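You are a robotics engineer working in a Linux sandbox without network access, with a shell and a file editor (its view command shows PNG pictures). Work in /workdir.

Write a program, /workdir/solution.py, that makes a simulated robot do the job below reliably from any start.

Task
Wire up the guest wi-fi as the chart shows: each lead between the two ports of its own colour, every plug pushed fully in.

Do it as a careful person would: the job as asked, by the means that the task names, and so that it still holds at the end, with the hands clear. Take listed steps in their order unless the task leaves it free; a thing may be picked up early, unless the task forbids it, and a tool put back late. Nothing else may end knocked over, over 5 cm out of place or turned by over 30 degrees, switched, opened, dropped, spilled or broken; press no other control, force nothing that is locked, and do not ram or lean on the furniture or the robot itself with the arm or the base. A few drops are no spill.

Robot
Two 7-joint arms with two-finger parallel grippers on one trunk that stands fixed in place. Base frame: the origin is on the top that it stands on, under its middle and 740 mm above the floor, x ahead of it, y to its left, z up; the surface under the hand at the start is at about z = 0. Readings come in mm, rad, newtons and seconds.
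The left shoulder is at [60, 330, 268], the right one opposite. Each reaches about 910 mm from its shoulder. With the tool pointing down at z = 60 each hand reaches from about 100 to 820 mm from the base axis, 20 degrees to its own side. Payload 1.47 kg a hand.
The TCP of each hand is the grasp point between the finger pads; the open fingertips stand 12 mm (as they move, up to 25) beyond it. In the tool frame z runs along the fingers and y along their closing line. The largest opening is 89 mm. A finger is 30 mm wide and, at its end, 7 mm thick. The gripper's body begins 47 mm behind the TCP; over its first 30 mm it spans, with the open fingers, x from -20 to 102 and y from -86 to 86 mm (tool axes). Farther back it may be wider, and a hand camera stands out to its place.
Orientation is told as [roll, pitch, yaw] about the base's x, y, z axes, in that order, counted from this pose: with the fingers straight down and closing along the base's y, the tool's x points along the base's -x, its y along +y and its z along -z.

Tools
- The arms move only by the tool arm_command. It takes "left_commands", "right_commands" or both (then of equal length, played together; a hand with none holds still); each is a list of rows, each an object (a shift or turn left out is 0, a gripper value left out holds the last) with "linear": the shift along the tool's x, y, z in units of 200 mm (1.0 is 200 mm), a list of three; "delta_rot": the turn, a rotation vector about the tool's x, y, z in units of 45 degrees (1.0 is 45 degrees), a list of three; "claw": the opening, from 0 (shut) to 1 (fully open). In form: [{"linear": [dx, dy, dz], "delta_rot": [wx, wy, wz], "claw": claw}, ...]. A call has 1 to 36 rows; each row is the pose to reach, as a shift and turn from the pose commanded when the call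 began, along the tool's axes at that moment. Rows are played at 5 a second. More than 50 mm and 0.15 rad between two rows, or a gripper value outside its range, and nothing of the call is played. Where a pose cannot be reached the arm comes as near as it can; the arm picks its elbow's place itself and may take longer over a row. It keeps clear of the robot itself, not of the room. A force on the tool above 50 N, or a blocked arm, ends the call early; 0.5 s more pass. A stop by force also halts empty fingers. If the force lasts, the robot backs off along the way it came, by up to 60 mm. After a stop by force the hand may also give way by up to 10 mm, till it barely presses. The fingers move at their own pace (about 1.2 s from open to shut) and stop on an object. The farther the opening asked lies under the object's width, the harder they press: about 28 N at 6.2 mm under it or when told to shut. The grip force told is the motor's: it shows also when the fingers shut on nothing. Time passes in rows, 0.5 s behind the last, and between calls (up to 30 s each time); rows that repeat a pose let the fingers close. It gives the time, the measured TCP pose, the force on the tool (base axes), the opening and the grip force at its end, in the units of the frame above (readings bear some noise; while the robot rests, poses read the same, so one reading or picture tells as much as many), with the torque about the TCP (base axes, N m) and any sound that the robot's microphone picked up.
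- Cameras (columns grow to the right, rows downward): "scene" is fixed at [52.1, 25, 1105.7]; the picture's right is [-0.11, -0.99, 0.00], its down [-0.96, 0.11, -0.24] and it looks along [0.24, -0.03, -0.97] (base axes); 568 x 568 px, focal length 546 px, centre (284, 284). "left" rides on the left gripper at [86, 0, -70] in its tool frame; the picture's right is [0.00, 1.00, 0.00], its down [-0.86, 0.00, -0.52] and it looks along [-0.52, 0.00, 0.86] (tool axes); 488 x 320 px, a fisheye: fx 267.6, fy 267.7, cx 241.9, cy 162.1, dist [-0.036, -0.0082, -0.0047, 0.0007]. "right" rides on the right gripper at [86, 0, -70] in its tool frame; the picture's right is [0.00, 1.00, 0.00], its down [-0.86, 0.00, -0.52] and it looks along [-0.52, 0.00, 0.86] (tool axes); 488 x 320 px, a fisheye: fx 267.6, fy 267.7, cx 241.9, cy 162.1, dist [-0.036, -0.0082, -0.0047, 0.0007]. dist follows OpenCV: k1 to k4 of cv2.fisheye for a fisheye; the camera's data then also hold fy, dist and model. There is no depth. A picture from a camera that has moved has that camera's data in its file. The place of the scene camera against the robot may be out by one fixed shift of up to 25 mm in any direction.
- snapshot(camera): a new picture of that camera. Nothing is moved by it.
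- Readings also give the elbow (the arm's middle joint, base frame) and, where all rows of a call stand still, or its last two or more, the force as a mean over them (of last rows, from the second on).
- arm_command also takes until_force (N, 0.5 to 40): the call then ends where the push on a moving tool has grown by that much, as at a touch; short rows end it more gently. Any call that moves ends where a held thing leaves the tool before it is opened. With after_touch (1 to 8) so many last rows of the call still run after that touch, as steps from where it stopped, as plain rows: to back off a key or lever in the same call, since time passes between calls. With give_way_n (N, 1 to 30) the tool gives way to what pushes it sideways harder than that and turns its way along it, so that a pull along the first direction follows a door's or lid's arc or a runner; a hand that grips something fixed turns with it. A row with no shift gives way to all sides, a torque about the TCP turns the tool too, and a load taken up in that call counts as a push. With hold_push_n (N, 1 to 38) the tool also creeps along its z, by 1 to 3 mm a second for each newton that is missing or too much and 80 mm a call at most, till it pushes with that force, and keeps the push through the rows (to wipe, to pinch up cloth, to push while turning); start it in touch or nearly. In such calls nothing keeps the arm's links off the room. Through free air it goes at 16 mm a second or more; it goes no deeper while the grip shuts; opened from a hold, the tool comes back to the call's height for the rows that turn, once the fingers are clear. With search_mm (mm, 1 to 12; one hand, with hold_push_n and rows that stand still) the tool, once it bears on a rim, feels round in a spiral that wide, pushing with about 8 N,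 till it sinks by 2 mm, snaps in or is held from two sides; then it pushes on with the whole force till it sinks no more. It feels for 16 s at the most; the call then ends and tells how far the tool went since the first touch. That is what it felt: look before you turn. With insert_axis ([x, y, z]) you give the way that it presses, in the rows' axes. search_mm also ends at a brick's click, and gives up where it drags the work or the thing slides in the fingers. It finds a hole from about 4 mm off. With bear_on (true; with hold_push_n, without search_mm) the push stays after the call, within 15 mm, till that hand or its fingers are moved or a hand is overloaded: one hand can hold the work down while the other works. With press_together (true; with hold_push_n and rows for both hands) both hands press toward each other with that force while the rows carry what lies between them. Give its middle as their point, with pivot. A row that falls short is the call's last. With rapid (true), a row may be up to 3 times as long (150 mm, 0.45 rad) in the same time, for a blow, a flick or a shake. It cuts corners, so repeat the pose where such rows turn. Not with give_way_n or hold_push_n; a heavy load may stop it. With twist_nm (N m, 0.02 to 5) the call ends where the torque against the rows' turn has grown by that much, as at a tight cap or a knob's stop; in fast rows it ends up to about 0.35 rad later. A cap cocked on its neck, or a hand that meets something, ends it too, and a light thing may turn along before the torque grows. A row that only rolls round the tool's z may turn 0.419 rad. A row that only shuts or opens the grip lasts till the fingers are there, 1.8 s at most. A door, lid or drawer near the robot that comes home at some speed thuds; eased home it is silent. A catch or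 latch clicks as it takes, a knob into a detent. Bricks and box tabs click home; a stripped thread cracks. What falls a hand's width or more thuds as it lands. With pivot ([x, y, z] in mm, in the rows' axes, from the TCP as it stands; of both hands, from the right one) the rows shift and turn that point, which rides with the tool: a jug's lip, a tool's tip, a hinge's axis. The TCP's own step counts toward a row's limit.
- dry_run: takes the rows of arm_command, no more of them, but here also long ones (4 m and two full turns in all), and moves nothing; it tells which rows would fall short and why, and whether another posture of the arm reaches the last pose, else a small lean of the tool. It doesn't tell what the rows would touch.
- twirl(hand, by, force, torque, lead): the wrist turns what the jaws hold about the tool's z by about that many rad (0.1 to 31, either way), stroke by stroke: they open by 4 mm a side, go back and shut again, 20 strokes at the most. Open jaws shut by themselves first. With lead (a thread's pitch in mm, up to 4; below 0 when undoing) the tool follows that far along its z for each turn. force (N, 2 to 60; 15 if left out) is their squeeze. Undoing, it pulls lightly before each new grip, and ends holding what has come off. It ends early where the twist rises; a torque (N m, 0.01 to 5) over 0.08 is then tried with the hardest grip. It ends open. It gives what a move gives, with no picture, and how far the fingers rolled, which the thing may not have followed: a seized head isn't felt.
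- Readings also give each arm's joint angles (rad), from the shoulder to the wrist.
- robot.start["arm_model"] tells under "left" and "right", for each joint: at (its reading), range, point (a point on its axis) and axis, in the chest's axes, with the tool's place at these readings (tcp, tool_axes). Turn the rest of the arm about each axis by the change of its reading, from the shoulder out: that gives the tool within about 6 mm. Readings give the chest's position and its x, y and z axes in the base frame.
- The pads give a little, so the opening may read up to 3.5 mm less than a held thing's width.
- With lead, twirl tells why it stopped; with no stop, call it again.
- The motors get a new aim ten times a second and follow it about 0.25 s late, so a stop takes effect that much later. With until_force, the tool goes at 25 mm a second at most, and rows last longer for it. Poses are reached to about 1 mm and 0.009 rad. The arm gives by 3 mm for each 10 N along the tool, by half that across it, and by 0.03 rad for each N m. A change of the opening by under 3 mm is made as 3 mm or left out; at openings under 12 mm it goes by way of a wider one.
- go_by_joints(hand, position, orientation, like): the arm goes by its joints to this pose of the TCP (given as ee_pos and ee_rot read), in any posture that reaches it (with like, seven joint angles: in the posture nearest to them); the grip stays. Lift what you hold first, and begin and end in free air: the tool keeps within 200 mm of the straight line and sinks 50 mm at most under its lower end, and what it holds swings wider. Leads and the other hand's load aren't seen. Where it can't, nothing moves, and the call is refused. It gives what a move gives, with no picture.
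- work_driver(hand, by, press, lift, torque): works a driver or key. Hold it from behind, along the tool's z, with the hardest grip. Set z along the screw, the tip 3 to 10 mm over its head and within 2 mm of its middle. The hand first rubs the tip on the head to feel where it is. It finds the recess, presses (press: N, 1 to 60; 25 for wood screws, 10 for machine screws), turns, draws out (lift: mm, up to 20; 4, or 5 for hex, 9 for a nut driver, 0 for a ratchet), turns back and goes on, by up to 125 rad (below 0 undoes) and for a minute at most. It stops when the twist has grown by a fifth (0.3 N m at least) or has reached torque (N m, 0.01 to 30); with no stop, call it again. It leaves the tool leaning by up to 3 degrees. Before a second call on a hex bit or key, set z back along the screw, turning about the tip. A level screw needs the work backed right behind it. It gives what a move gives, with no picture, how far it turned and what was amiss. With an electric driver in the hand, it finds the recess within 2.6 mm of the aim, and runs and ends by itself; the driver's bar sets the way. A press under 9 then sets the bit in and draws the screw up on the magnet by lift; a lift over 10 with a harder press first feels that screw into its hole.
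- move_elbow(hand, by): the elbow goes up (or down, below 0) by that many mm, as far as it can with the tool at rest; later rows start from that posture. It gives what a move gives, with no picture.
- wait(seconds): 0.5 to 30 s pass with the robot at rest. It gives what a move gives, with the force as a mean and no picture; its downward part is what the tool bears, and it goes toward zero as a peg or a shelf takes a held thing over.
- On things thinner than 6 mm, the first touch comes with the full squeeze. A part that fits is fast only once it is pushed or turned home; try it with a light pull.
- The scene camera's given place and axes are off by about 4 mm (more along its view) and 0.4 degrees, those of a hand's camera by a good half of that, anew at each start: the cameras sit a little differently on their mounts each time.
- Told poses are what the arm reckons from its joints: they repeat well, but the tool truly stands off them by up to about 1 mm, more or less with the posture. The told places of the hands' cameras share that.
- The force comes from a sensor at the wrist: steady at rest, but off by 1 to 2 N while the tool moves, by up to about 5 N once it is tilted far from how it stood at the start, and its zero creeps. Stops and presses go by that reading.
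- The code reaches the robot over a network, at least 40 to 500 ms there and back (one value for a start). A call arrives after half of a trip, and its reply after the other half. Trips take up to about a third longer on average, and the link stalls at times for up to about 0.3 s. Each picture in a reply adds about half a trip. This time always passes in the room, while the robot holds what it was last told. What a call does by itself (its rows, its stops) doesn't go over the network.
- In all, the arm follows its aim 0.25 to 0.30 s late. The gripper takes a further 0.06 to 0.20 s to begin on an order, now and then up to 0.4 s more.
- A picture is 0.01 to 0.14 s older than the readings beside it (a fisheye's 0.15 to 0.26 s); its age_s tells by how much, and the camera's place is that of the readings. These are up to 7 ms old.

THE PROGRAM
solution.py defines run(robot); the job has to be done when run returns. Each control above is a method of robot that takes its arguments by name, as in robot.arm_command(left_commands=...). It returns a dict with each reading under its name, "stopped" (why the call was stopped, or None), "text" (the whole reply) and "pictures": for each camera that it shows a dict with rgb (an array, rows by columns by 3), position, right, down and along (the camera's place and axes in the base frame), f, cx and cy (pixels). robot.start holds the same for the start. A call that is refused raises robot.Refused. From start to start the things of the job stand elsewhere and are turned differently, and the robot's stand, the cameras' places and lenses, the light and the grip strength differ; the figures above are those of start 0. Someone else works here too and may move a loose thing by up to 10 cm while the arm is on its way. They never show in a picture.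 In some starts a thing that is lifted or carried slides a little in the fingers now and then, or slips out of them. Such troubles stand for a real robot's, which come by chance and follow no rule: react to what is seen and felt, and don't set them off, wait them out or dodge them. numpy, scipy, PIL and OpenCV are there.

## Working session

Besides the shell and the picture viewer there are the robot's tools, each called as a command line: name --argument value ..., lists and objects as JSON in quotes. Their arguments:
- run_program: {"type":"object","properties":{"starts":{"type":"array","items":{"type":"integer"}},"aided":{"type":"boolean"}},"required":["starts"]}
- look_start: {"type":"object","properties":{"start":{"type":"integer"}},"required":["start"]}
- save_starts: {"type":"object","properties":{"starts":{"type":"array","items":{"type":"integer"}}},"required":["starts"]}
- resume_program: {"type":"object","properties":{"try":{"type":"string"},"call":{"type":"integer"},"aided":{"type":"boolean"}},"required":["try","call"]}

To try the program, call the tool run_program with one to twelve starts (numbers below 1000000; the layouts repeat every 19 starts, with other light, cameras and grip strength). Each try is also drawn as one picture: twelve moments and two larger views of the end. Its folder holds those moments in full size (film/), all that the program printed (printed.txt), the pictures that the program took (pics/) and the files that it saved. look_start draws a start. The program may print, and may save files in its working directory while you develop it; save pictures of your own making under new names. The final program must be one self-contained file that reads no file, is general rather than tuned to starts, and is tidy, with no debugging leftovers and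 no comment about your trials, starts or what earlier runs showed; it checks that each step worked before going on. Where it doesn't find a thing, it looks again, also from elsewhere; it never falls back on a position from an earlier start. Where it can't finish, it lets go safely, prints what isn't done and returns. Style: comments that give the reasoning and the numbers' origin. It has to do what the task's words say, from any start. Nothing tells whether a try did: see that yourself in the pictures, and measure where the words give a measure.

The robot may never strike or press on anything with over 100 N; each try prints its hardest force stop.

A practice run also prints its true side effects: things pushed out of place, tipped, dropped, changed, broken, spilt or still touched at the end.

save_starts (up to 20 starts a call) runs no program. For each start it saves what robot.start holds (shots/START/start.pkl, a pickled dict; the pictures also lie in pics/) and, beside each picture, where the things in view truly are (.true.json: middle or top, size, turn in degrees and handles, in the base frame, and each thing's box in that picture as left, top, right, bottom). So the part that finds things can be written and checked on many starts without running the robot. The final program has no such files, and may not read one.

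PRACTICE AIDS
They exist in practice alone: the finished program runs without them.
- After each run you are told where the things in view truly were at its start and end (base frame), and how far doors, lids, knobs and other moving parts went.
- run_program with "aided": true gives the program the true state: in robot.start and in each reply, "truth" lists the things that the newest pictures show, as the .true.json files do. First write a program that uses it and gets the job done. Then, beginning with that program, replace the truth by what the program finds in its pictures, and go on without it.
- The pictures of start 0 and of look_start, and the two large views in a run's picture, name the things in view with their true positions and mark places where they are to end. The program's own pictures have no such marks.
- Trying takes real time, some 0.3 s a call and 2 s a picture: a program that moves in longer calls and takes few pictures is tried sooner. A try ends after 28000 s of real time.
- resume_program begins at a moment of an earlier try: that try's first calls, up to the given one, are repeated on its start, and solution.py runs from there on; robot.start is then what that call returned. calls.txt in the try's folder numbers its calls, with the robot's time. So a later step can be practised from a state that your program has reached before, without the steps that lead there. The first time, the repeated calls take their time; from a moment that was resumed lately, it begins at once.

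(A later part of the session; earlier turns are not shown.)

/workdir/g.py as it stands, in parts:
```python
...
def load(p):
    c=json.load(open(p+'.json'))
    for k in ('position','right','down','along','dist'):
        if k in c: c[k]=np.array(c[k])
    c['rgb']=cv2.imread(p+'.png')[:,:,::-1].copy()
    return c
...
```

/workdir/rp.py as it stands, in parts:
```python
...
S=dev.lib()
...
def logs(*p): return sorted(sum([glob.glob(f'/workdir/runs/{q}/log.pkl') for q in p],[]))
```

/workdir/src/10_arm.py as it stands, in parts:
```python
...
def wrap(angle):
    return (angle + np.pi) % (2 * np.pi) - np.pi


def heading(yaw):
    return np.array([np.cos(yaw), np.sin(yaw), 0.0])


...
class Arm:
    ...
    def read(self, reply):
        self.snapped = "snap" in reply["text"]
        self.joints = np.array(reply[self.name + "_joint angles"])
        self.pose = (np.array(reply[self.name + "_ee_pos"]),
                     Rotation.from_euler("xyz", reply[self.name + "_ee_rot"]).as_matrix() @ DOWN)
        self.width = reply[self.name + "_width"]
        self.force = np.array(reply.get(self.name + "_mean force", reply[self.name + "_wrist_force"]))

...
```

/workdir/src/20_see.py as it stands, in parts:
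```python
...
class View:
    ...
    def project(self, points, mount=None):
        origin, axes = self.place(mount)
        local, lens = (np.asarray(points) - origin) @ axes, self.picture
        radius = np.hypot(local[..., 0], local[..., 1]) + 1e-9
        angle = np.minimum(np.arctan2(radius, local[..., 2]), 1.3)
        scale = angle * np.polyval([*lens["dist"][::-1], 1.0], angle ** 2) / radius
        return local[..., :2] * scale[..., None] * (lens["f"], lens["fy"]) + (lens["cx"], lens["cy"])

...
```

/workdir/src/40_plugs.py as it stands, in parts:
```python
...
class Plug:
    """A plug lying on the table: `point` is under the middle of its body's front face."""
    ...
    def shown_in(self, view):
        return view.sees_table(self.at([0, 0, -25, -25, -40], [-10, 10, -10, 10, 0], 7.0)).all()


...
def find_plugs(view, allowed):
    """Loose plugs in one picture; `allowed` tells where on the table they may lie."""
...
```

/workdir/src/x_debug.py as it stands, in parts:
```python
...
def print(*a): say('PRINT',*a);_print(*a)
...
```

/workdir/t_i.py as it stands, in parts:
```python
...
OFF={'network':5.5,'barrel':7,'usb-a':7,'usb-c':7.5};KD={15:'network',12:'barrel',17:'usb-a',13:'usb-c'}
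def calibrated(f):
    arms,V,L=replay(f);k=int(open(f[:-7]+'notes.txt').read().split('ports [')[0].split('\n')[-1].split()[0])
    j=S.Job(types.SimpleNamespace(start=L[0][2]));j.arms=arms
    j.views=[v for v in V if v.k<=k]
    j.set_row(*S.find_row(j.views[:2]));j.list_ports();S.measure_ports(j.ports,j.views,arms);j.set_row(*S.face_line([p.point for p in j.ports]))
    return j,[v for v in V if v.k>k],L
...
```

```bash
cd /workdir && ls runs | tail -30 && ls runs/010_start1 && cat nt.sh sn.py ed.py dev.py rp.py t_i.py t_lay.py; ls shots/0
```

```text
003_start0
004_start0
005_start0
006_start0
007_start1
007_start11
007_start9
008_start0
008_start13
008_start14
008_start17
008_start2
008_start3
008_start4
008_start9
009_start0
009_start14
009_start5
010_start1
010_start11
010_start12
010_start13
010_start17
010_start2
010_start3
010_start4
010_start5
010_start7
010_start8
010_start9
calls.txt
film
film.png
log.pkl
notes.txt
pics
printed.txt
solution.py
#!/bin/bash
# nt.sh run [from] [to]: compact notes
grep -v "press \|relaxed\|heard: snap'\]\|ERR\| seat " runs/$1/notes.txt | awk -v a=${2:-0} -v b=${3:-99999} '$1>=a && $1<=b' | sed 's/network/n/;s/barrel/b/;s/choose //;s/False/F/;s/True/T/;s/\.0,/,/g;s/  */ /g' | cut -c1-${W:-170}
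# sn.py run out cols scale k1 k2 ...: montage of snapshots at/after these call numbers, and truth of loose plugs
import pickle,sys,numpy as np,cv2
L=pickle.load(open(f'runs/{sys.argv[1]}/log.pkl','rb'));cols=int(sys.argv[3]);sc=float(sys.argv[4]);T=[]
for k in map(int,sys.argv[5:]):
    while L[k][0]!='snapshot':k+=1
    im=list(L[k][2]['pictures'].values())[0]['rgb']
    if im.ndim==1: im=cv2.imdecode(im,1)
    im=cv2.resize(im[...,::-1],None,fx=sc,fy=sc,interpolation=cv2.INTER_CUBIC)
    cv2.putText(im,str(k),(30,25),0,.7,(255,0,255),2);T.append(im)
    print(k,[(t['name'][0],*map(int,t['centre']),int((t['yaw']+270)%360-180),t.get('tilt')) for t in L[k][2].get('truth') or [] if 'plug' in t['name'] and not(t['centre'][0]>400 and t['centre'][2]>45)])
while len(T)%cols:T.append(T[0]*0)
cv2.imwrite('view/'+sys.argv[2]+'.png',np.vstack([np.hstack(T[i:i+cols]) for i in range(0,len(T),cols)]))
def sub(f,a,b,n=1):
    s=open(f).read();assert s.count(a)>=1,(f,a);open(f,'w').write(s.replace(a,b) if n==0 else s.replace(a,b,n))
def between(f,a,b,new):
    """replace from start of a up to (not including) b"""
    s=open(f).read();i=s.index(a);k=s.index(b,i+1) if b else len(s);open(f,'w').write(s[:i]+new+s[k:])
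A,SEE,P,PL,G,J='src/10_arm.py','src/20_see.py','src/30_ports.py','src/40_plugs.py','src/50_grasp.py','src/60_job.py'
"""build solution.py: python3 dev.py main_part [debug]"""
import sys,glob
def source(parts): return ''.join(open(p).read() for p in parts)
LIB=['src/00_head.py','src/10_arm.py','src/20_see.py','src/30_ports.py']
def lib():
    import types
    m=types.ModuleType('sol');exec(compile(source([p for p in sorted(glob.glob('/workdir/src/[0-9]*.py'))]),'sol','exec'),m.__dict__);return m
if __name__=='__main__':
    open('solution.py','w').write(source(sorted(glob.glob('src/[0-9]*.py'))+sys.argv[1:]))
import dev,pickle,numpy as np,types,glob
S=dev.lib()
np.set_printoptions(precision=2,suppress=True,linewidth=200)
def replay(f):
    L=pickle.load(open(f,'rb'));r=types.SimpleNamespace(start=L[0][2]);A={h:S.Arm(r,h) for h in('left','right')}
    V=[]
    for k,(n,kw,o) in enumerate(L[1:],1):
        if n=='snapshot':
            if kw['camera'] in A:
                v=S.View(o['pictures'][kw['camera']],A[kw['camera']]);v.truth=o.get('truth');v.k=k;V.append(v)
        else:
            for a in A.values(): a.read(o)
    return list(A.values()),V,L
def logs(*p): return sorted(sum([glob.glob(f'/workdir/runs/{q}/log.pkl') for q in p],[]))
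from rp import *
import re,sys
OFF={'network':5.5,'barrel':7,'usb-a':7,'usb-c':7.5};KD={15:'network',12:'barrel',17:'usb-a',13:'usb-c'}
def calibrated(f):
    arms,V,L=replay(f);k=int(open(f[:-7]+'notes.txt').read().split('ports [')[0].split('\n')[-1].split()[0])
    j=S.Job(types.SimpleNamespace(start=L[0][2]));j.arms=arms
    j.views=[v for v in V if v.k<=k]
    j.set_row(*S.find_row(j.views[:2]));j.list_ports();S.measure_ports(j.ports,j.views,arms);j.set_row(*S.face_line([p.point for p in j.ports]))
    return j,[v for v in V if v.k>k],L
if __name__=='__main__':
  D=[calibrated(f) for f in logs(*sys.argv[1:])]
  for ch in (0,1,2,3):
    S.CHAMFER=ch;R={True:[],False:[]}
    for j,V,L in D:
        for v in V:
            if v.tool[0][2]>110: continue
            for t in v.truth:
                if t['name'].endswith('plug') and t['centre'][2]<10 and np.linalg.norm(t['centre'][:2]-v.tool[0][:2])<30:
                    kind=KD[round(t['size'][0])];yaw=np.radians(t['yaw']+90);p=np.array([*t['centre'][:2],0])+S.heading(yaw)*OFF[kind]
                    e=S.fit_plug(v,t['name'].split()[0],kind,p-12*S.heading(yaw));d=e.point-p
                    R[bool(v.tool[1][0,0]*np.cos(yaw)+v.tool[1][1,0]*np.sin(yaw)>0)].append((d@S.heading(yaw),d@S.heading(yaw+np.pi/2),e.score))
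    print(ch,[(k,len(r),np.mean(r,0),np.std(r,0)) for k,r in R.items()])
  S.CHAMFER=2
  for j,V,L in D:
    for port in j.ports:
        out=[]
        for v in V:
            size=S.SIZES[port.kind]
            if not v.sees_table(port.point-np.array([[0.],[45]])*j.ahead).all(): continue
            inn=any(t['name']==port.colour+' plug' and np.linalg.norm(t['centre']-port.point)<12 for t in v.truth)
            gaps=np.arange(-4,size.tip,.5);P=np.array([[*(port.point-(g+size.length/2)*j.ahead+s*j.across)[:2],j.yaw] for g in gaps for s in(-1.5,-.75,0,.75,1.5)])
            px=np.linalg.norm(port.point-v.place()[0])/v.picture['f']
            sc=S.outline_score(v,port.colour,size,P,max(1,1.7*px),port.point[2]-size.height/2)
            out.append((inn,bool(v.tool[1][0,0]>0),sc.max(),gaps[sc.argmax()//5]))
        print(port.colour[0],port.kind[-1],'empty max %.2f'%max([o[2] for o in out if not o[0]]+[0]),' '.join('%s%.2f/%.1f'%('F' if o[1] else '',o[2],o[3]) for o in out if o[0])[:150])
import pickle,json,numpy as np
for s in range(19):
    st=pickle.load(open(f'shots/{s}/start.pkl','rb'))
    T={}
    for c in ('scene','left','right'):
        for t in json.load(open(f'shots/{s}/pics/000_{c}.true.json'))['things']:
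            T[(t['name'],tuple(np.round(t.get('centre',t.get('top',[0,0,0])))))]=t
    if s==0:
        for t in T.values(): print({k:v for k,v in t.items() if k!='box'})
    b=[t for t in T.values() if 'router' in t['name']]
    print(s,np.round(st['left_ee_pos']),np.round(st['right_ee_pos']),[(t['name'],t.get('centre'),t.get('yaw')) for t in b][:1])
    print('    ',[(t['name'][0],int(t['centre'][0]),int(t['centre'][1]),int((t['yaw']+90+180)%360-180)) for t in sorted(T.values(),key=lambda t:t['name']) if 'plug' in t['name']])
pics
start.pkl
```

View /workdir/start0/pics/000_scene.png

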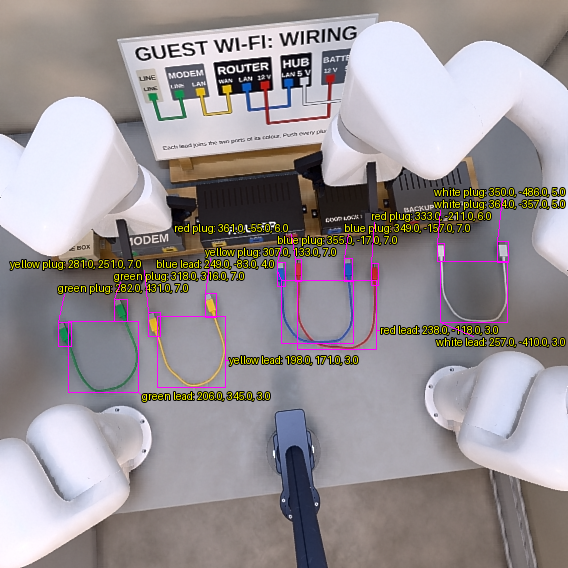

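```bash
cd /workdir && python3 t_lay.py 2>&1 | tail -38 | cut -c1-260; W=150 ./nt.sh 010_start1 | tail -60
```

```text
0 [348. 180. 354.] [ 371. -125.  386.] []
     [('b', 355, -17, -2), ('b', 349, -157, -2), ('g', 282, 431, 17), ('g', 318, 316, 17), ('r', 361, -55, -7), ('r', 333, -211, -8), ('w', 364, -357, -6), ('w', 350, -486, -6), ('y', 281, 251, 13), ('y', 307, 133, 13)]
1 [318.  44. 393.] [ 485. -421.  322.] []
     [('b', 300, -23, 32), ('b', 374, -142, 32), ('g', 315, 222, 5), ('g', 325, 103, 5), ('r', 272, -113, -4), ('r', 260, -273, -4), ('w', 242, -414, 10), ('w', 265, -542, 10), ('y', 308, 140, -13), ('y', 280, 24, -14)]
2 [374. 382. 311.] [497. -65. 353.] []
     [('b', 292, 184, 9), ('b', 319, 64, 11), ('g', 319, 524, -34), ('g', 252, 424, -34), ('r', 330, -15, -27), ('r', 254, -156, -27), ('w', 258, -97, -12), ('w', 230, -224, -13), ('y', 340, 330, -32), ('y', 276, 229, -32)]
3 [462.  -7. 360.] [ 446. -360.  291.] []
     [('b', 353, -19, -8), ('b', 332, -157, -8), ('g', 222, 191, 4), ('g', 230, 72, 4), ('r', 357, -196, 4), ('r', 367, -356, 4), ('w', 301, -433, 11), ('w', 327, -560, 11), ('y', 373, 42, -30), ('y', 313, -62, -30)]
4 [437. 154. 294.] [ 350. -176.  361.] []
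     [('b', 365, 136, -7), ('b', 348, -3, -7), ('g', 340, 310, 13), ('g', 368, 194, 13), ('r', 270, 13, -5), ('r', 255, -147, -5), ('w', 373, -310, -36), ('w', 297, -415, -36), ('y', 288, 257, 2), ('y', 293, 137, 3)]
5 [370. 129. 383.] [ 412. -213.  307.] []
     [('b', 346, 77, 10), ('b', 370, -61, 10), ('g', 311, 399, 26), ('g', 363, 291, 26), ('r', 321, -11, -9), ('r', 297, -169, -9), ('w', 290, -226, 31), ('w', 357, -337, 31), ('y', 312, 160, -24), ('y', 263, 50, -24)]
6 [352. 171. 342.] [ 365. -142.  335.] []
     [('b', 330, 87, -6), ('b', 313, -60, -10), ('g', 315, 326, -21), ('g', 271, 214, -21), ('r', 378, -32, -6), ('r', 362, -191, -5), ('w', 316, -329, -4), ('w', 308, -458, -4), ('y', 270, 161, 0), ('y', 270, 41, -1)]
7 [378. 101. 331.] [ 338. -198.  357.] []
     [('b', 352, 52, 1), ('b', 354, -88, 1), ('g', 333, 255, 13), ('g', 359, 138, 13), ('r', 289, -142, 10), ('r', 317, -300, 10), ('w', 322, -387, 2), ('w', 328, -517, 2), ('y', 234, 73, 19), ('y', 274, -40, 18)]
8 [341. 363. 338.] [462.  24. 323.] []
     [('b', 372, 103, -13), ('b', 339, -33, -13), ('g', 347, 412, -32), ('g', 282, 307, -33), ('r', 311, 67, 11), ('r', 342, -90, 11), ('w', 244, -108, 13), ('w', 274, -235, 13), ('y', 293, 360, 27), ('y', 348, 254, 27)]
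9 [347. 182. 358.] [ 433. -162.  302.] []
     [('b', 321, 110, -10), ('b', 296, -28, -9), ('g', 325, 451, -5), ('g', 314, 332, -5), ('r', 305, -123, 25), ('r', 373, -268, 25), ('w', 340, -194, -29), ('w', 277, -308, -29), ('y', 222, 145, 18), ('y', 260, 30, 17)]
10 [420. 195. 308.] [ 371. -126.  357.] []
     [('b', 374, 214, -12), ('b', 344, 77, -12), ('g', 304, 330, 5), ('g', 315, 210, 6), ('r', 321, -95, 10), ('r', 350, -252, 10), ('w', 380, -355, -19), ('w', 338, -478, -19), ('y', 235, 142, 18), ('y', 272, 28, 18)]
11 [370. 397. 316.] [389. -47. 308.] []
     [('b', 315, 92, 19), ('b', 361, -40, 19), ('g', 282, 531, 4), ('g', 290, 411, 4), ('r', 235, 102, -8), ('r', 214, -57, -8), ('w', 238, -93, -2), ('w', 234, -222, -2), ('y', 373, 272, 3), ('y', 379, 152, 3)]
12 [350. 175. 379.] [ 366. -139.  374.] []
     [('b', 362, -9, -3), ('b', 354, -148, -3), ('g', 355, 444, -40), ('g', 278, 352, -40), ('r', 284, -31, -10), ('r', 257, -190, -11), ('w', 260, -285, 29), ('w', 322, -398, 29), ('y', 367, 154, -18), ('y', 330, 40, -18)]
13 [462.  16. 286.] [ 486. -432.  316.] []
     [('b', 322, -16, -13), ('b', 290, -152, -13), ('g', 251, 291, 15), ('g', 281, 176, 16), ('r', 364, -83, -12), ('r', 330, -240, -12), ('w', 238, -443, 39), ('w', 320, -544, 39), ('y', 367, 162, -18), ('y', 331, 48, -17)]
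14 [416. 203. 320.] [ 373. -118.  303.] []
     [('b', 359, 71, -27), ('b', 296, -54, -27), ('g', 272, 415, 31), ('g', 333, 312, 31), ('r', 319, -4, -22), ('r', 259, -152, -22), ('w', 368, -223, -27), ('w', 309, -339, -27), ('y', 227, 153, 12), ('y', 253, 36, 12)]
15 [415. 204. 300.] [ 374. -116.  318.] []
     [('b', 323, -15, 20), ('b', 371, -147, 19), ('g', 339, 405, 17), ('g', 374, 290, 17), ('r', 376, -82, -3), ('r', 369, -242, -7), ('w', 308, -285, 4), ('w', 317, -415, 4), ('y', 284, 244, 15), ('y', 315, 128, 15)]
16 [341. 192. 344.] [ 371. -124.  319.] []
     [('b', 298, 153, 15), ('b', 334, 18, 15), ('g', 282, 442, 24), ('g', 330, 332, 24), ('r', 291, -88, -16), ('r', 248, -242, -16), ('w', 310, -196, 26), ('w', 368, -313, 26), ('y', 362, 277, -2), ('y', 358, 157, -2)]
17 [463.  -7. 331.] [ 353. -367.  336.] []
     [('b', 365, 11, -25), ('b', 305, -116, -25), ('g', 356, 194, -17), ('g', 322, 80, -17), ('r', 350, -195, 7), ('r', 370, -354, 7), ('w', 175, -382, 35), ('w', 250, -488, 35), ('y', 211, 41, 29), ('y', 269, -65, 29)]
18 [360. 155. 392.] [ 349. -178.  333.] []
     [('b', 319, 92, 7), ('b', 337, -47, 7), ('g', 287, 439, 26), ('g', 341, 332, 27), ('r', 283, -113, 18), ('r', 333, -265, 18), ('w', 359, -326, 7), ('w', 376, -455, 7), ('y', 316, 275, -17), ('y', 275, 156, -24)]
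443 783 0.4s right blue n [ 386. -149.] yaw 19 sc 0.83 (46, 1.3, -0.25, T) open 23.0 gc 13.0 cost 21.7 plan 5.0 MOVE 
447 791 choose: none 0.0s
447 791 0.3s right blue n [ 386. -147.] yaw 17 sc 0.48 (46, 1.3, -0.25, T) open 23.0 gc 13.0 cost 20.4 plan 0.0 MOVE fresh
450 799 PRINT blue plug: the fingers closed to 3.2 mm, which is not its width
454 803 0.6s right blue n [ 385. -147.] yaw 18 sc 0.62 (46, 1.3, -0.25, T) open 23.0 gc 13.0 cost 27.1 plan 3.3 MOVE 
456 806 choose: none 0.0s
456 806 0.1s right blue n [ 387. -148.] yaw 14 sc 0.47 (46, 1.3, 0, F) open 23.0 gc 12.5 cost 21.5 plan 4.5 MOVE 
460 815 choose: none 0.0s
460 815 0.5s right blue n [ 386. -148.] yaw 18 sc 0.52 (46, 1.3, -0.25, F) open 23.0 gc 7.0 cost 20.7 plan 0.0 MOVE 
462 817 0.3s right blue n [ 387. -148.] yaw 18 sc 0.84 (46, 1.3, -0.25, F) open 23.0 gc 7.0 cost 17.9 plan 0.0 MOVE fresh
465 825 PRINT blue plug: the fingers closed to 2.9 mm, which is not its width
469 830 choose: none 0.0s
469 830 0.1s right blue n [ 386. -155.] yaw 9 sc 0.49 (46, 1.3, 0, F) open 23.0 gc 8.5 cost 17.2 plan 0.0 MOVE 
471 832 choose: none 0.0s
471 832 0.1s right blue n [ 387. -154.] yaw 12 sc 0.47 (46, 1.3, 0, F) open 23.0 gc 8.0 cost 15.4 plan 0.0 MOVE fresh
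474 839 PRINT blue plug: the fingers closed to 3.2 mm, which is not its width
478 844 0.1s right blue n [ 386. -154.] yaw 11 sc 0.82 (46, 1.3, 0, F) open 23.0 gc 8.5 cost 20.9 plan 0.0 MOVE 
480 846 0.3s right blue n [ 387. -152.] yaw 15 sc 0.97 (46, 1.3, 0, F) open 23.0 gc 12.0 cost 24.2 plan 5.1 MOVE fresh
483 854 PRINT blue plug: the fingers closed to 3.2 mm, which is not its width
487 858 0.2s right blue n [ 385. -154.] yaw 12 sc 0.65 (46, 1.3, 0, F) open 23.0 gc 7.0 cost 25.1 plan 0.0 MOVE 
489 861 0.6s right blue n [ 387. -151.] yaw 17 sc 0.91 (46, 1.3, -0.25, T) open 23.0 gc 12.5 cost 28.8 plan 4.6 MOVE 
493 869 0.2s right blue n [ 387. -151.] yaw 16 sc 0.67 (46, 1.3, -0.25, T) open 23.0 gc 13.0 cost 27.6 plan 0.0 MOVE fresh
496 876 PRINT blue plug: the fingers closed to 3.2 mm, which is not its width
500 882 0.2s right blue n [ 386. -151.] yaw 15 sc 0.76 (46, 1.3, 0, F) open 23.0 gc 12.5 cost 32.6 plan 5.4 MOVE 
503 889 0.1s right blue n [ 387. -152.] yaw 16 sc 0.96 (46, 1.3, 0, F) open 23.0 gc 12.5 cost 30.7 plan 7.2 MOVE fresh
506 896 PRINT blue plug: the fingers closed to 3.2 mm, which is not its width
510 901 5.1s right blue n [ 385. -154.] yaw 16 sc 0.72 (46, 1.3, -0.25, F) open 23.0 gc 11.5 cost 34.3 plan 3.7 MOVE 
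513 909 0.3s right blue n [ 387. -152.] yaw 19 sc 0.93 (46, 1.3, -0.25, F) open 23.0 gc 10.0 cost 29.6 plan 0.0 MOVE fresh
516 917 PRINT blue plug: the fingers closed to 2.9 mm, which is not its width
520 922 5.0s right blue n [ 385. -154.] yaw 17 sc 0.82 (46, 1.3, -0.25, T) open 23.0 gc 12.0 cost 35.8 plan 5.0 MOVE 
523 934 0.3s right blue n [ 387. -151.] yaw 18 sc 0.72 (46, 1.3, -0.25, T) open 23.0 gc 13.0 cost 34.4 plan 0.0 MOVE fresh
526 941 PRINT blue plug: the fingers closed to 3.2 mm, which is not its width
530 946 0.2s right blue n [ 386. -153.] yaw 13 sc 0.84 (46, 1.3, 0, F) open 23.0 gc 12.5 cost 39.1 plan 4.7 MOVE 
533 954 0.1s right blue n [ 387. -153.] yaw 16 sc 0.77 (46, 1.3, 0, F) open 23.0 gc 7.5 cost 33.4 plan 6.9 MOVE fresh
536 962 PRINT blue plug: the fingers closed to 3.2 mm, which is not its width
540 966 0.5s right blue n [ 386. -154.] yaw 16 sc 0.88 (46, 1.3, -0.25, F) open 23.0 gc 11.5 cost 40.6 plan 3.5 MOVE 
543 970 0.3s right blue n [ 388. -153.] yaw 19 sc 0.91 (46, 1.3, -0.25, F) open 23.0 gc 9.5 cost 36.1 plan 0.0 MOVE fresh
546 977 PRINT blue plug: the fingers closed to 2.9 mm, which is not its width
550 984 0.3s right blue n [ 387. -155.] yaw 17 sc 0.92 (46, 1.3, -0.25, T) open 23.0 gc 12.5 cost 42.8 plan 5.0 MOVE 
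553 991 0.3s right blue n [ 388. -153.] yaw 16 sc 0.82 (46, 1.3, -0.25, T) open 23.0 gc 13.0 cost 41.0 plan 0.0 MOVE fresh
556 999 PRINT blue plug: the fingers closed to 3.2 mm, which is not its width
560 1003 0.2s right blue n [ 387. -154.] yaw 13 sc 0.93 (46, 1.3, 0, F) open 23.0 gc 12.5 cost 45.8 plan 4.7 MOVE 
563 1010 0.1s right blue n [ 388. -154.] yaw 16 sc 0.79 (46, 1.3, 0, F) open 23.0 gc 7.5 cost 40.5 plan 7.3 MOVE fresh
566 1018 PRINT blue plug: the fingers closed to 3.2 mm, which is not its width
570 1022 0.6s right blue n [ 387. -155.] yaw 16 sc 0.83 (46, 1.3, -0.25, F) open 23.0 gc 7.0 cost 43.3 plan 3.5 MOVE 
573 1027 0.3s right blue n [ 389. -153.] yaw 19 sc 0.89 (46, 1.3, -0.25, F) open 23.0 gc 8.5 cost 42.2 plan 0.0 MOVE fresh
576 1036 PRINT blue plug: the fingers closed to 3.2 mm, which is not its width
580 1043 0.4s right blue n [ 387. -155.] yaw 17 sc 0.87 (46, 1.3, -0.25, T) open 23.0 gc 8.5 cost 46.1 plan 5.1 MOVE 
583 1050 0.3s right blue n [ 387. -153.] yaw 16 sc 0.82 (46, 1.3, -0.25, T) open 23.0 gc 13.0 cost 48.0 plan 0.0 MOVE fresh
586 1057 PRINT blue plug: the fingers closed to 2.9 mm, which is not its width
590 1062 0.2s right blue n [ 387. -154.] yaw 14 sc 0.93 (46, 1.3, 0, F) open 23.0 gc 12.5 cost 52.8 plan 4.8 MOVE 
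593 1069 0.1s right blue n [ 388. -154.] yaw 16 sc 0.78 (46, 1.3, 0, F) open 23.0 gc 7.0 cost 47.1 plan 7.9 MOVE fresh
596 1076 PRINT blue plug: the fingers closed to 3.2 mm, which is not its width
600 1081 0.5s right blue n [ 387. -155.] yaw 16 sc 0.74 (46, 1.3, -0.25, F) open 23.0 gc 7.0 cost 50.7 plan 3.5 MOVE 
603 1085 0.3s right blue n [ 389. -154.] yaw 19 sc 0.79 (46, 1.3, -0.25, F) open 23.0 gc 7.0 cost 48.1 plan 0.0 MOVE fresh
606 1092 PRINT blue plug: the fingers closed to 2.9 mm, which is not its width
610 1098 0.3s right blue n [ 388. -155.] yaw 18 sc 0.93 (46, 1.3, -0.25, T) open 23.0 gc 11.5 cost 55.9 plan 5.2 MOVE 
613 1105 0.2s right blue n [ 388. -155.] yaw 15 sc 0.85 (46, 1.3, -0.25, T) open 23.0 gc 13.0 cost 54.9 plan 0.0 MOVE fresh
616 1113 PRINT blue plug: the fingers closed to 3.2 mm, which is not its width
620 1118 0.2s right blue n [ 388. -155.] yaw 13 sc 0.99 (46, 1.3, 0, F) open 23.0 gc 12.5 cost 59.5 plan 4.7 MOVE 
```

```bash
cd /workdir && W=170 ./nt.sh 010_start1 0 300 | head -90
```

```text
38 52 ports [('g', 415, 179.7, 49.7, 4), ('g', 415.4, 280, 49.3, 3), ('y', 414.7, 99.9, 49.9, 5), ('y', 414.5, -0, 49.5, 6), ('b', 414.5, -75.1, 49.5, 4), ('b', 414.4, -2
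47 70 search [('b', 379, -139, 0.89), ('r', 269, -273, 0.92), ('r', 280, -113, 0.79), ('w', 272, -540, 0.98), ('g', 330, 104, 0.95), ('g', 320, 224, 0.86), ('y', 286, 23,
47 70 0.3s right white usb-a [ 272. -540.] yaw 8 sc 0.98 (21, 1.3, 0, F) open 30.0 gc 0.0 cost 1.0 plan 0.0 IN -475 
49 76 0.2s right white usb-a [ 273. -540.] yaw 9 sc 0.99 (21, 1.3, 0, F) open 30.0 gc 0.0 cost -0.5 plan 0.0 IN -475 fresh
52 82 picked w 16.8 dz -0.8
65 99 0.7s right yellow n [286. 23.] yaw -14 sc 0.88 (21, 1.3, 0, T) open 28.0 gc 0.0 cost 3.4 plan 0.0 IN -0 
67 106 0.2s right yellow n [286. 23.] yaw -13 sc 0.70 (21, 1.3, 0, T) open 28.0 gc 0.0 cost 2.6 plan 0.0 IN -0 fresh
70 112 picked w 14.8 dz -0.5
86 133 0.9s left green n [320. 223.] yaw 7 sc 0.90 (21, 1.3, 0, T) open 28.0 gc 0.0 cost 3.5 plan 0.0 IN 280 
89 139 1.8s left green n [321. 223.] yaw 5 sc 0.91 (21, 1.3, 0, T) open 28.0 gc 0.0 cost 2.0 plan 0.0 IN 280 fresh
92 147 picked w 14.8 dz -0.2
106 165 4.5s left yellow n [337. 172.] yaw 34 sc 0.76 (21, 1.3, 0, F) open 28.0 gc 0.0 cost 3.7 plan 0.0 IN 100 
108 175 1.7s left yellow n [340. 172.] yaw 33 sc 0.70 (21, 1.3, 0, F) open 28.0 gc 0.0 cost 2.5 plan 0.0 IN 100 fresh
111 183 picked w 15.1 dz 0.3
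127 203 3.4s right blue n [304. -21.] yaw 31 sc 0.96 (21, 1.3, 0, T) open 28.0 gc 0.0 cost 3.4 plan 0.0 IN -75 
130 215 1.8s right blue n [306. -19.] yaw 31 sc 0.99 (21, 1.3, 0, T) open 20.5 gc 0.8 cost 2.5 plan 0.0 IN -75 fresh
133 223 picked w 14.8 dz -0.1
146 240 5.1s right red b [ 267. -273.] yaw -6 sc 0.95 (21, 1.3, 0.25, T) open 25.0 gc 4.2 cost 6.5 plan 0.0 MOVE 
148 248 3.3s right red b [ 282. -113.] yaw -4 sc 0.97 (21, 4.8, 0, T) open 25.0 gc 3.0 cost 4.0 plan 0.0 IN -145 
150 253 1.8s right red b [ 284. -113.] yaw -5 sc 0.97 (21, 4.8, 0, T) open 25.0 gc 3.0 cost 2.5 plan 0.0 IN -145 fresh
153 261 picked w 11.9 dz -0.3
166 278 6.5s right red b [ 268. -278.] yaw -23 sc 0.93 (21, 1.3, 0.25, T) open 25.0 gc 4.2 cost 6.6 plan 0.0 MOVE 
168 287 3.2s right red b [ 270. -277.] yaw -20 sc 0.98 (21, 1.3, 0.25, T) open 25.0 gc 4.2 cost 4.9 plan 0.0 MOVE fresh
171 297 picked w 11.9 dz -0.5
173 303 # ["stopped in row 2 (right hand): the force on the tool changed by as much as was asked; the commanded pose now lies on the row's line, as far along as the tool 
177 307 1.8s right red b [ 280. -196.] yaw -4 sc 0.95 (21, 4.8, 0, T) open 25.0 gc 3.0 cost 4.1 plan 0.0 IN -395 
179 310 1.7s right red b [ 280. -195.] yaw -1 sc 0.99 (21, 4.8, 0, T) open 25.0 gc 3.0 cost 2.4 plan 0.0 IN -395 fresh
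182 318 picked w 11.9 dz -0.5
194 335 4.5s left green n [335. 90.] yaw -41 sc 0.86 (30, 1.3, 0, T) open 28.0 gc 5.0 cost 6.6 plan 1.2 MOVE 
195 341 PRINT green plug: the left arm took another posture than planned
199 345 0.9s right white usb-c [ 257. -390.] yaw 41 sc 0.84 (21, 1.3, 0.25, F) open 26.0 gc 4.2 cost 7.9 plan 5.5 MOVE 
202 351 0.3s right white usb-c [ 253. -395.] yaw 44 sc 1.00 (21, 1.3, 0.25, F) open 26.0 gc 4.2 cost 6.2 plan 7.3 MOVE fresh
205 357 picked w 12.8 dz 0.7
213 370 1.8s right white usb-c [ 318. -273.] yaw 40 sc 0.93 (21, 4.8, 0, T) open 26.0 gc 3.0 cost 4.5 plan 2.5 IN -295 
216 378 0.1s right white usb-c [ 318. -273.] yaw 42 sc 0.95 (21, 4.8, 0, T) open 26.0 gc 3.0 cost 2.4 plan 0.0 IN -295 fresh
219 384 picked w 12.8 dz -0.1
231 400 42.3s left green n [334. 92.] yaw -37 sc 0.78 (21, 1.3, -0.15, T) open 28.0 gc 4.9 cost 8.6 plan 4.1 MOVE 
234 403 0.4s right blue n [ 382. -138.] yaw 28 sc 0.95 (46, 1.3, -0.25, T) open 23.0 gc 7.0 cost 14.0 plan 4.1 MOVE 
238 410 0.1s left green n [334. 91.] yaw -43 sc 0.66 (46, 1.3, 0, T) open 23.0 gc 12.5 cost 18.6 plan 0.0 MOVE 
240 413 11.8s left green n [335. 91.] yaw -40 sc 0.69 (46, 1.3, 0, T) open 23.0 gc 12.5 cost 17.0 plan 0.0 MOVE fresh
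243 436 picked w 3.5 dz 0.4
249 448 1.5s left green n [323. 178.] yaw -19 sc 0.78 (21, 1.3, 0, T) open 28.0 gc 0.0 cost 1.5 plan 0.0 IN 180 
251 452 3.1s left green n [324. 177.] yaw -18 sc 0.96 (30, 1.3, 0, T) open 28.0 gc 5.0 cost 4.6 plan 0.0 MOVE fresh
254 463 picked w 15.1 dz 0.4
260 474 4.1s left green n [328. 215.] yaw -13 sc 0.72 (30, 1.3, 0, T) open 28.0 gc 5.0 cost 7.0 plan 0.0 MOVE 
262 484 2.9s left green n [329. 215.] yaw -11 sc 0.97 (30, 1.3, 0, T) open 28.0 gc 5.0 cost 4.5 plan 0.0 MOVE fresh
265 494 picked w 15.1 dz 0.7
271 505 0.4s left green n [304. 166.] yaw -31 sc 0.74 (21, 1.3, 0, T) open 28.0 gc 0.0 cost 2.1 plan 1.3 IN 180 
274 509 0.1s left green n [304. 165.] yaw -30 sc 0.98 (21, 1.3, 0, T) open 28.0 gc 0.0 cost -0.7 plan 0.0 IN 180 fresh
277 516 picked w 14.8 dz 0.1
291 537 0.9s right blue n [ 382. -141.] yaw 23 sc 0.80 (46, 1.3, -0.25, F) open 23.0 gc 7.0 cost 15.0 plan 5.1 MOVE 
296 547 choose: none 0.0s
```

View /workdir/runs/010_start2/film.png

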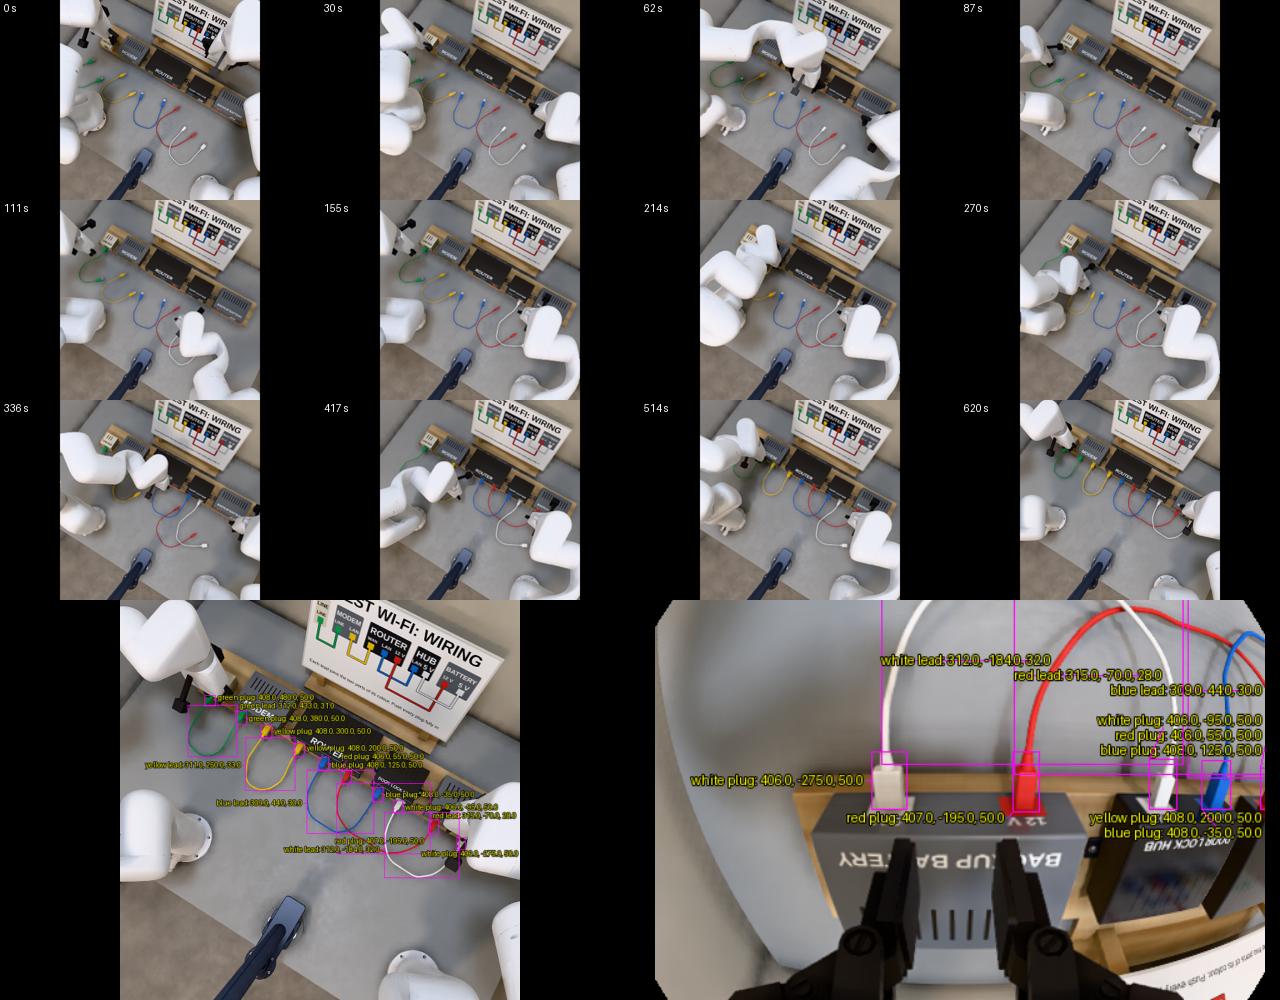

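```bash
cd /workdir && cat > t_m.py <<'E'
from t_i import *
import os
miss=[]
for f in logs('010_*'):
    if not os.path.exists(f[:-7]+'notes.txt'): continue
    j,V,L=calibrated(f)
    T=[t for t in V[-1].truth if 'lead' in t['name']]
    if f.endswith(('t2/log.pkl','t7/log.pkl')): print([(t['name'][0],t['centre'],t['size'],t.get('yaw')) for t in T])
    n=m=0;odd={}
    for v in V[:75]:
        found=S.find_plugs(v,j.on_table)
        for t in v.truth:
            if not t['name'].endswith('plug') or (t['centre'][0]>400 and t['centre'][2]>45): continue
            kind=KD.get(round(t['size'][0]));
            if kind is None: print('?',t);continue
            yaw=np.radians(t['yaw']+90);p=np.array([*t['centre'][:2],0])+S.heading(yaw)*OFF[kind]
            P=S.Plug(t['name'].split()[0],kind,p,yaw,1,v)
            if t['centre'][2]>P.size.height/2+1.6 or t.get('tilt',90) not in (90,89,88,87): odd[(t['name'][0],t['centre'][2],t.get('tilt'))]=v.k
            if not P.shown_in(v): continue
            sc=max([q.score for q in found if q.colour==P.colour and np.linalg.norm(q.middle-P.middle)<8 and abs(S.wrap(q.yaw-yaw))<.3]+[0])
            n+=1
            if sc<.62:
                m+=1;px=v.project(P.middle+5*S.UP);im=cv2.getRectSubPix(v.picture['rgb'],(90,90),tuple(map(float,px)))if 0 else None
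                import cv2
                im=cv2.getRectSubPix(v.picture['rgb'],(80,80),(float(px[0]),float(px[1])))
                miss.append((f.split('/')[-2][9:],v.k,P.colour[0],round(float(sc),2),t['centre'],t.get('tilt'),im))
    print(f.split('/')[-2],n,m,odd)
pickle.dump(miss,open('miss.pkl','wb'))
E
time python3 t_m.py 2>&1 | cut -c1-400
```

```text
010_start1 123 11 {}
010_start11 78 2 {}
010_start12 99 3 {}
010_start13 92 1 {}
010_start17 60 0 {}
Traceback (most recent call last):
  File "/workdir/t_m.py", line 8, in <module>
    if f.endswith(('t2/log.pkl','t7/log.pkl')): print([(t['name'][0],t['centre'],t['size'],t.get('yaw')) for t in T])
                                                                                 ~^^^^^^^^
KeyError: 'size'
real	1m13.437s
user	1m13.635s
sys	0m6.032s
```

```bash
cd /workdir && sed -i "s/print(\[(t\['name'\]\[0\],t\['centre'\],t\['size'\],t.get('yaw')) for t in T\])/print([{k:v for k,v in t.items() if k!='box'} for t in T][:2])/" t_m.py && time python3 t_m.py 2>&1 | cut -c1-400; python3 - <<'E'
import pickle,cv2,numpy as np
M=pickle.load(open('/workdir/miss.pkl','rb'));T=[]
for s,k,c,sc,ce,ti,im in M[:54]:
    im=cv2.resize(im[...,::-1],None,fx=1.8,fy=1.8,interpolation=cv2.INTER_CUBIC);cv2.putText(im,'%s/%d %s %.2f'%(s,k,c,sc),(2,12),0,.45,(255,0,255),1);T.append(im)
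while len(T)%9:T.append(T[0]*0)
cv2.imwrite('/workdir/view/a.png',np.vstack([np.hstack(T[i:i+9]) for i in range(0,len(T),9)]));print(len(M))
E
```

```text
010_start1 123 11 {}
010_start11 78 2 {}
010_start12 99 3 {}
010_start13 92 1 {}
010_start17 60 0 {}
[{'name': 'green lead', 'centre': [312.0, 433.0, 31.0], 'corners': [[381.0, 480.0, 50.0], [277.0, 476.0, 20.0], [280.0, 395.0, 20.0], [381.0, 380.0, 50.0]], 'top_z': 50.0}, {'name': 'yellow lead', 'centre': [311.0, 250.0, 33.0], 'corners': [[381.0, 300.0, 50.0], [267.0, 281.0, 19.0], [276.0, 215.0, 23.0], [381.0, 200.0, 50.0]], 'top_z': 50.0}]
010_start2 92 0 {}
010_start3 136 45 {('y', 7.0, 82): 83}
010_start5 91 6 {}
[{'name': 'green lead', 'centre': [311.0, 280.0, 33.0], 'corners': [[381.0, 330.0, 50.0], [276.0, 323.0, 23.0], [279.0, 242.0, 24.0], [381.0, 230.0, 50.0]], 'top_z': 50.0}, {'name': 'yellow lead', 'centre': [311.0, 99.0, 31.0], 'corners': [[381.0, 150.0, 50.0], [268.0, 129.0, 17.0], [276.0, 64.0, 20.0], [381.0, 50.0, 50.0]], 'top_z': 50.0}]
010_start7 138 5 {}
010_start8 107 5 {('g', 9.0, 74): 346}
010_start9 161 11 {}
89
real	2m53.795s
user	2m59.470s
sys	0m7.633s
```

View /workdir/view/a.png

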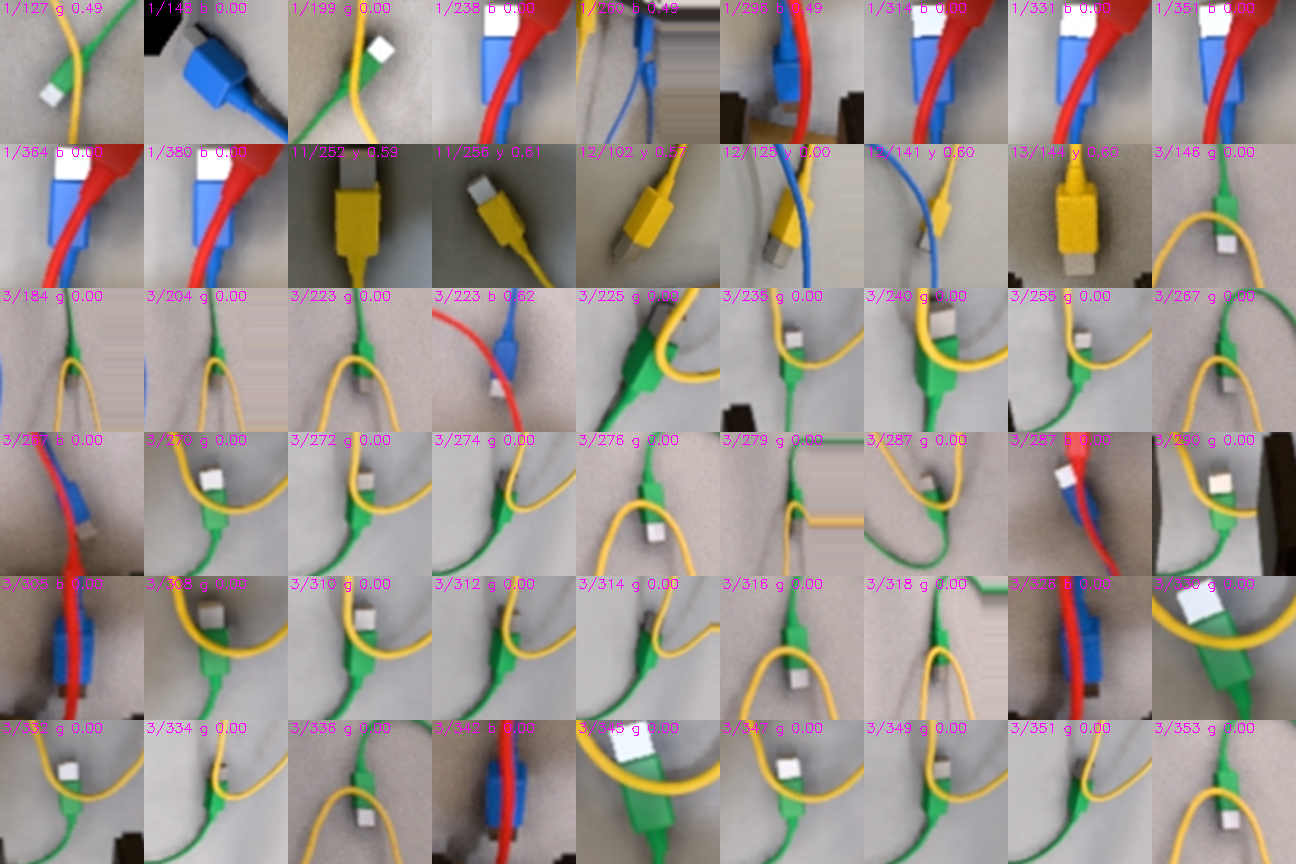

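```bash
cd /workdir && cat > t_n.py <<'E'
from rp import *
import os,re
for f in logs('009_*','010_*'):
    if not os.path.exists(f[:-7]+'notes.txt'): continue
    L=pickle.load(open(f,'rb'));N=open(f[:-7]+'notes.txt').read().split('\n')
    snaps=[(k,o.get('truth') or []) for k,(n,kw,o) in enumerate(L) if n=='snapshot']
    out=[]
    def P(T,c): return [(*map(int,t['centre']),int((t['yaw']+270)%360-180)) for t in T if t['name']==c+' plug']
    for l in N:
        m=re.match(r'(\d+) \d+ choose \S+ \w+ (\w+) .* IN (-?\d+) fresh',l)
        if not m: continue
        k,c,y=int(m[1]),m[2],int(m[3])
        b=[P(T,c) for kk,T in snaps if kk<=k and len(P(T,c))==2];a=[P(T,c) for kk,T in snaps if kk>k+5 and len(P(T,c))==2]
        if not a or not b: continue
        b,a=b[-1],a[0]
        if any(p[2]>40 for p in b) or sum(p[2]>40 for p in a)!=1: continue
        ma=[p for p in a if p[2]<40][0];i=int(ma[1]>y);b=sorted(b,key=lambda p:p[1]);mb,p1=b[i],b[1-i]
        out.append('%s d1(%d,%d,%d) m%d→(%d,%d,%d)'%(c[0],408-p1[0],y-p1[1],-p1[3],mb[0],ma[0]-mb[0],ma[1]-mb[1],ma[3]-mb[3]))
    print(f.split('/')[-2][3:],' | '.join(out))
    if f.split('/')[-2] in('010_start2','010_start11','010_start13'):
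        D={t['name']:t for k,T in snaps[-8:] for t in T if 'lead' in t['name']}
        for n,t in D.items(): print('    ',n,[list(map(int,c)) for c in t['corners']])
E
python3 t_n.py
```

```text
_start0 y d1(101,-33,-13) m281→(5,2,32) | b d1(53,42,2) m349→(2,1,-18) | r d1(47,10,6) m333→(0,0,0) | g d1(90,-36,-17) m282→(4,2,27) | w d1(58,111,6) m364→(-1,3,-32)
_start14 w d1(99,-36,27) m368→(3,-3,32) | r d1(89,-41,22) m259→(0,0,0) | b d1(49,-46,27) m296→(-1,0,8) | g d1(75,-32,-31) m272→(1,2,13) | y d1(155,64,-12) m227→(3,36,55)
_start5 w d1(51,-39,-31) m290→(0,0,0) | b d1(62,-53,-10) m370→(0,0,2) | y d1(96,39,24) m263→(3,-3,-27) | g d1(45,-12,-26) m311→(0,0,0) | r d1(111,-127,9) m321→(1,-4,52)
_start1 w d1(143,67,-10) m242→(5,13,34) | y d1(128,-24,14) m308→(8,1,41) | g d1(93,58,-5) m325→(5,-8,-38) | b d1(108,-52,-32) m374→(0,0,0) | r d1(132,-32,4) m260→(2,-2,-17)
_start11 b d1(47,5,-19) m315→(1,0,5) | y d1(29,48,-3) m373→(-2,-1,-15) | w d1(170,-2,2) m234→(7,-6,-52) | r d1(173,-46,9) m214→(3,-3,-29) | g d1(126,-51,-4) m290→(8,-17,-29)
     green lead [[381, 480, 50], [276, 472, 21], [279, 392, 23], [381, 380, 50]]
     yellow lead [[381, 300, 50], [267, 280, 18], [276, 215, 21], [381, 200, 49]]
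     blue lead [[337, 175, 32], [309, 167, 25], [363, -31, 47], [381, -35, 50]]
     red lead [[381, 55, 50], [308, 27, 32], [303, -158, 30], [381, -195, 50]]
     white lead [[383, -95, 49], [291, -128, 21], [294, -250, 25], [381, -275, 50]]
_start12 w d1(86,24,-29) m260→(0,1,2) | g d1(53,-64,40) m278→(1,-4,18) | r d1(151,-105,11) m284→(6,-9,59) | b d1(46,34,3) m354→(1,0,-3) | y d1(78,60,18) m367→(0,0,-3)
_start13 w d1(88,69,-39) m238→(0,2,2) | r d1(44,-62,12) m330→(0,0,10) | b d1(86,-59,13) m290→(0,0,3) | y d1(77,-49,17) m367→(2,-3,24) | g d1(119,66,13) m251→(5,9,38)
     green lead [[381, 280, 50], [276, 272, 22], [279, 191, 24], [381, 180, 50]]
     yellow lead [[381, 100, 50], [267, 80, 19], [276, 15, 22], [381, 0, 50]]
     blue lead [[381, -75, 50], [282, -101, 21], [284, -214, 21], [381, -235, 50]]
     red lead [[381, -145, 50], [309, -173, 29], [308, -362, 28], [381, -395, 50]]
     white lead [[383, -295, 49], [301, -321, 28], [294, -452, 23], [381, -475, 50]]
_start17 w d1(158,13,-35) m175→(5,6,44) | r d1(38,-41,-7) m350→(0,-1,6) | b d1(43,-86,25) m305→(1,0,0) | y d1(197,59,-29) m269→(15,1,-75)
_start2 g d1(89,-44,34) m252→(1,-4,-10) | w d1(150,2,12) m230→(6,-5,-43) | y d1(107,2,11) m275→(13,-20,-31) | b d1(89,-99,-11) m292→(7,-6,37) | r d1(78,70,27) m254→(1,-2,-14)
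     green lead [[381, 480, 50], [277, 476, 20], [280, 395, 20], [381, 380, 50]]
     yellow lead [[381, 300, 50], [267, 281, 19], [276, 215, 23], [381, 200, 50]]
     blue lead [[381, 125, 50], [281, 99, 25], [285, -15, 19], [381, -35, 49]]
     red lead [[381, 55, 50], [309, 27, 29], [308, -162, 28], [381, -195, 50]]
     white lead [[382, -95, 50], [290, -128, 25], [293, -249, 27], [381, -275, 50]]
_start3 y d1(35,58,30) m313→(0,1,-3) | b d1(55,-56,8) m332→(0,0,0) | w d1(81,85,-11) m301→(0,1,-7) | r d1(41,-39,-4) m357→(0,0,8) | g d1(135,20,7) m254→(0,0,0)
_start5 w d1(51,-39,-31) m290→(0,0,0) | y d1(96,39,24) m263→(0,-3,-18) | g d1(45,-12,-26) m311→(0,0,0) | b d1(38,-75,-10) m346→(3,-2,25) | r d1(87,-35,9) m297→(0,0,0)
_start7 b d1(56,-77,-1) m354→(-2,0,6) | y d1(134,91,-19) m234→(-2,31,37) | g d1(49,92,-13) m333→(0,-2,-50) | w d1(80,92,-2) m322→(2,6,-17) | r d1(97,1,0) m289→(2,0,17)
_start8 b d1(36,22,13) m339→(0,0,1) | y d1(60,-54,-27) m293→(0,3,9) | g d1(61,68,32) m281→(-3,-7,-19) | r d1(66,-105,-11) m312→(1,-5,21) | w d1(134,-40,-13) m280→(6,4,32)
_start9 g d1(83,-72,5) m314→(0,-1,8) | w d1(68,0,29) m277→(0,0,3) | b d1(87,-84,10) m296→(-3,-1,13) | y d1(148,71,-17) m222→(0,42,51) | r d1(97,-36,-18) m305→(1,1,8)
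```

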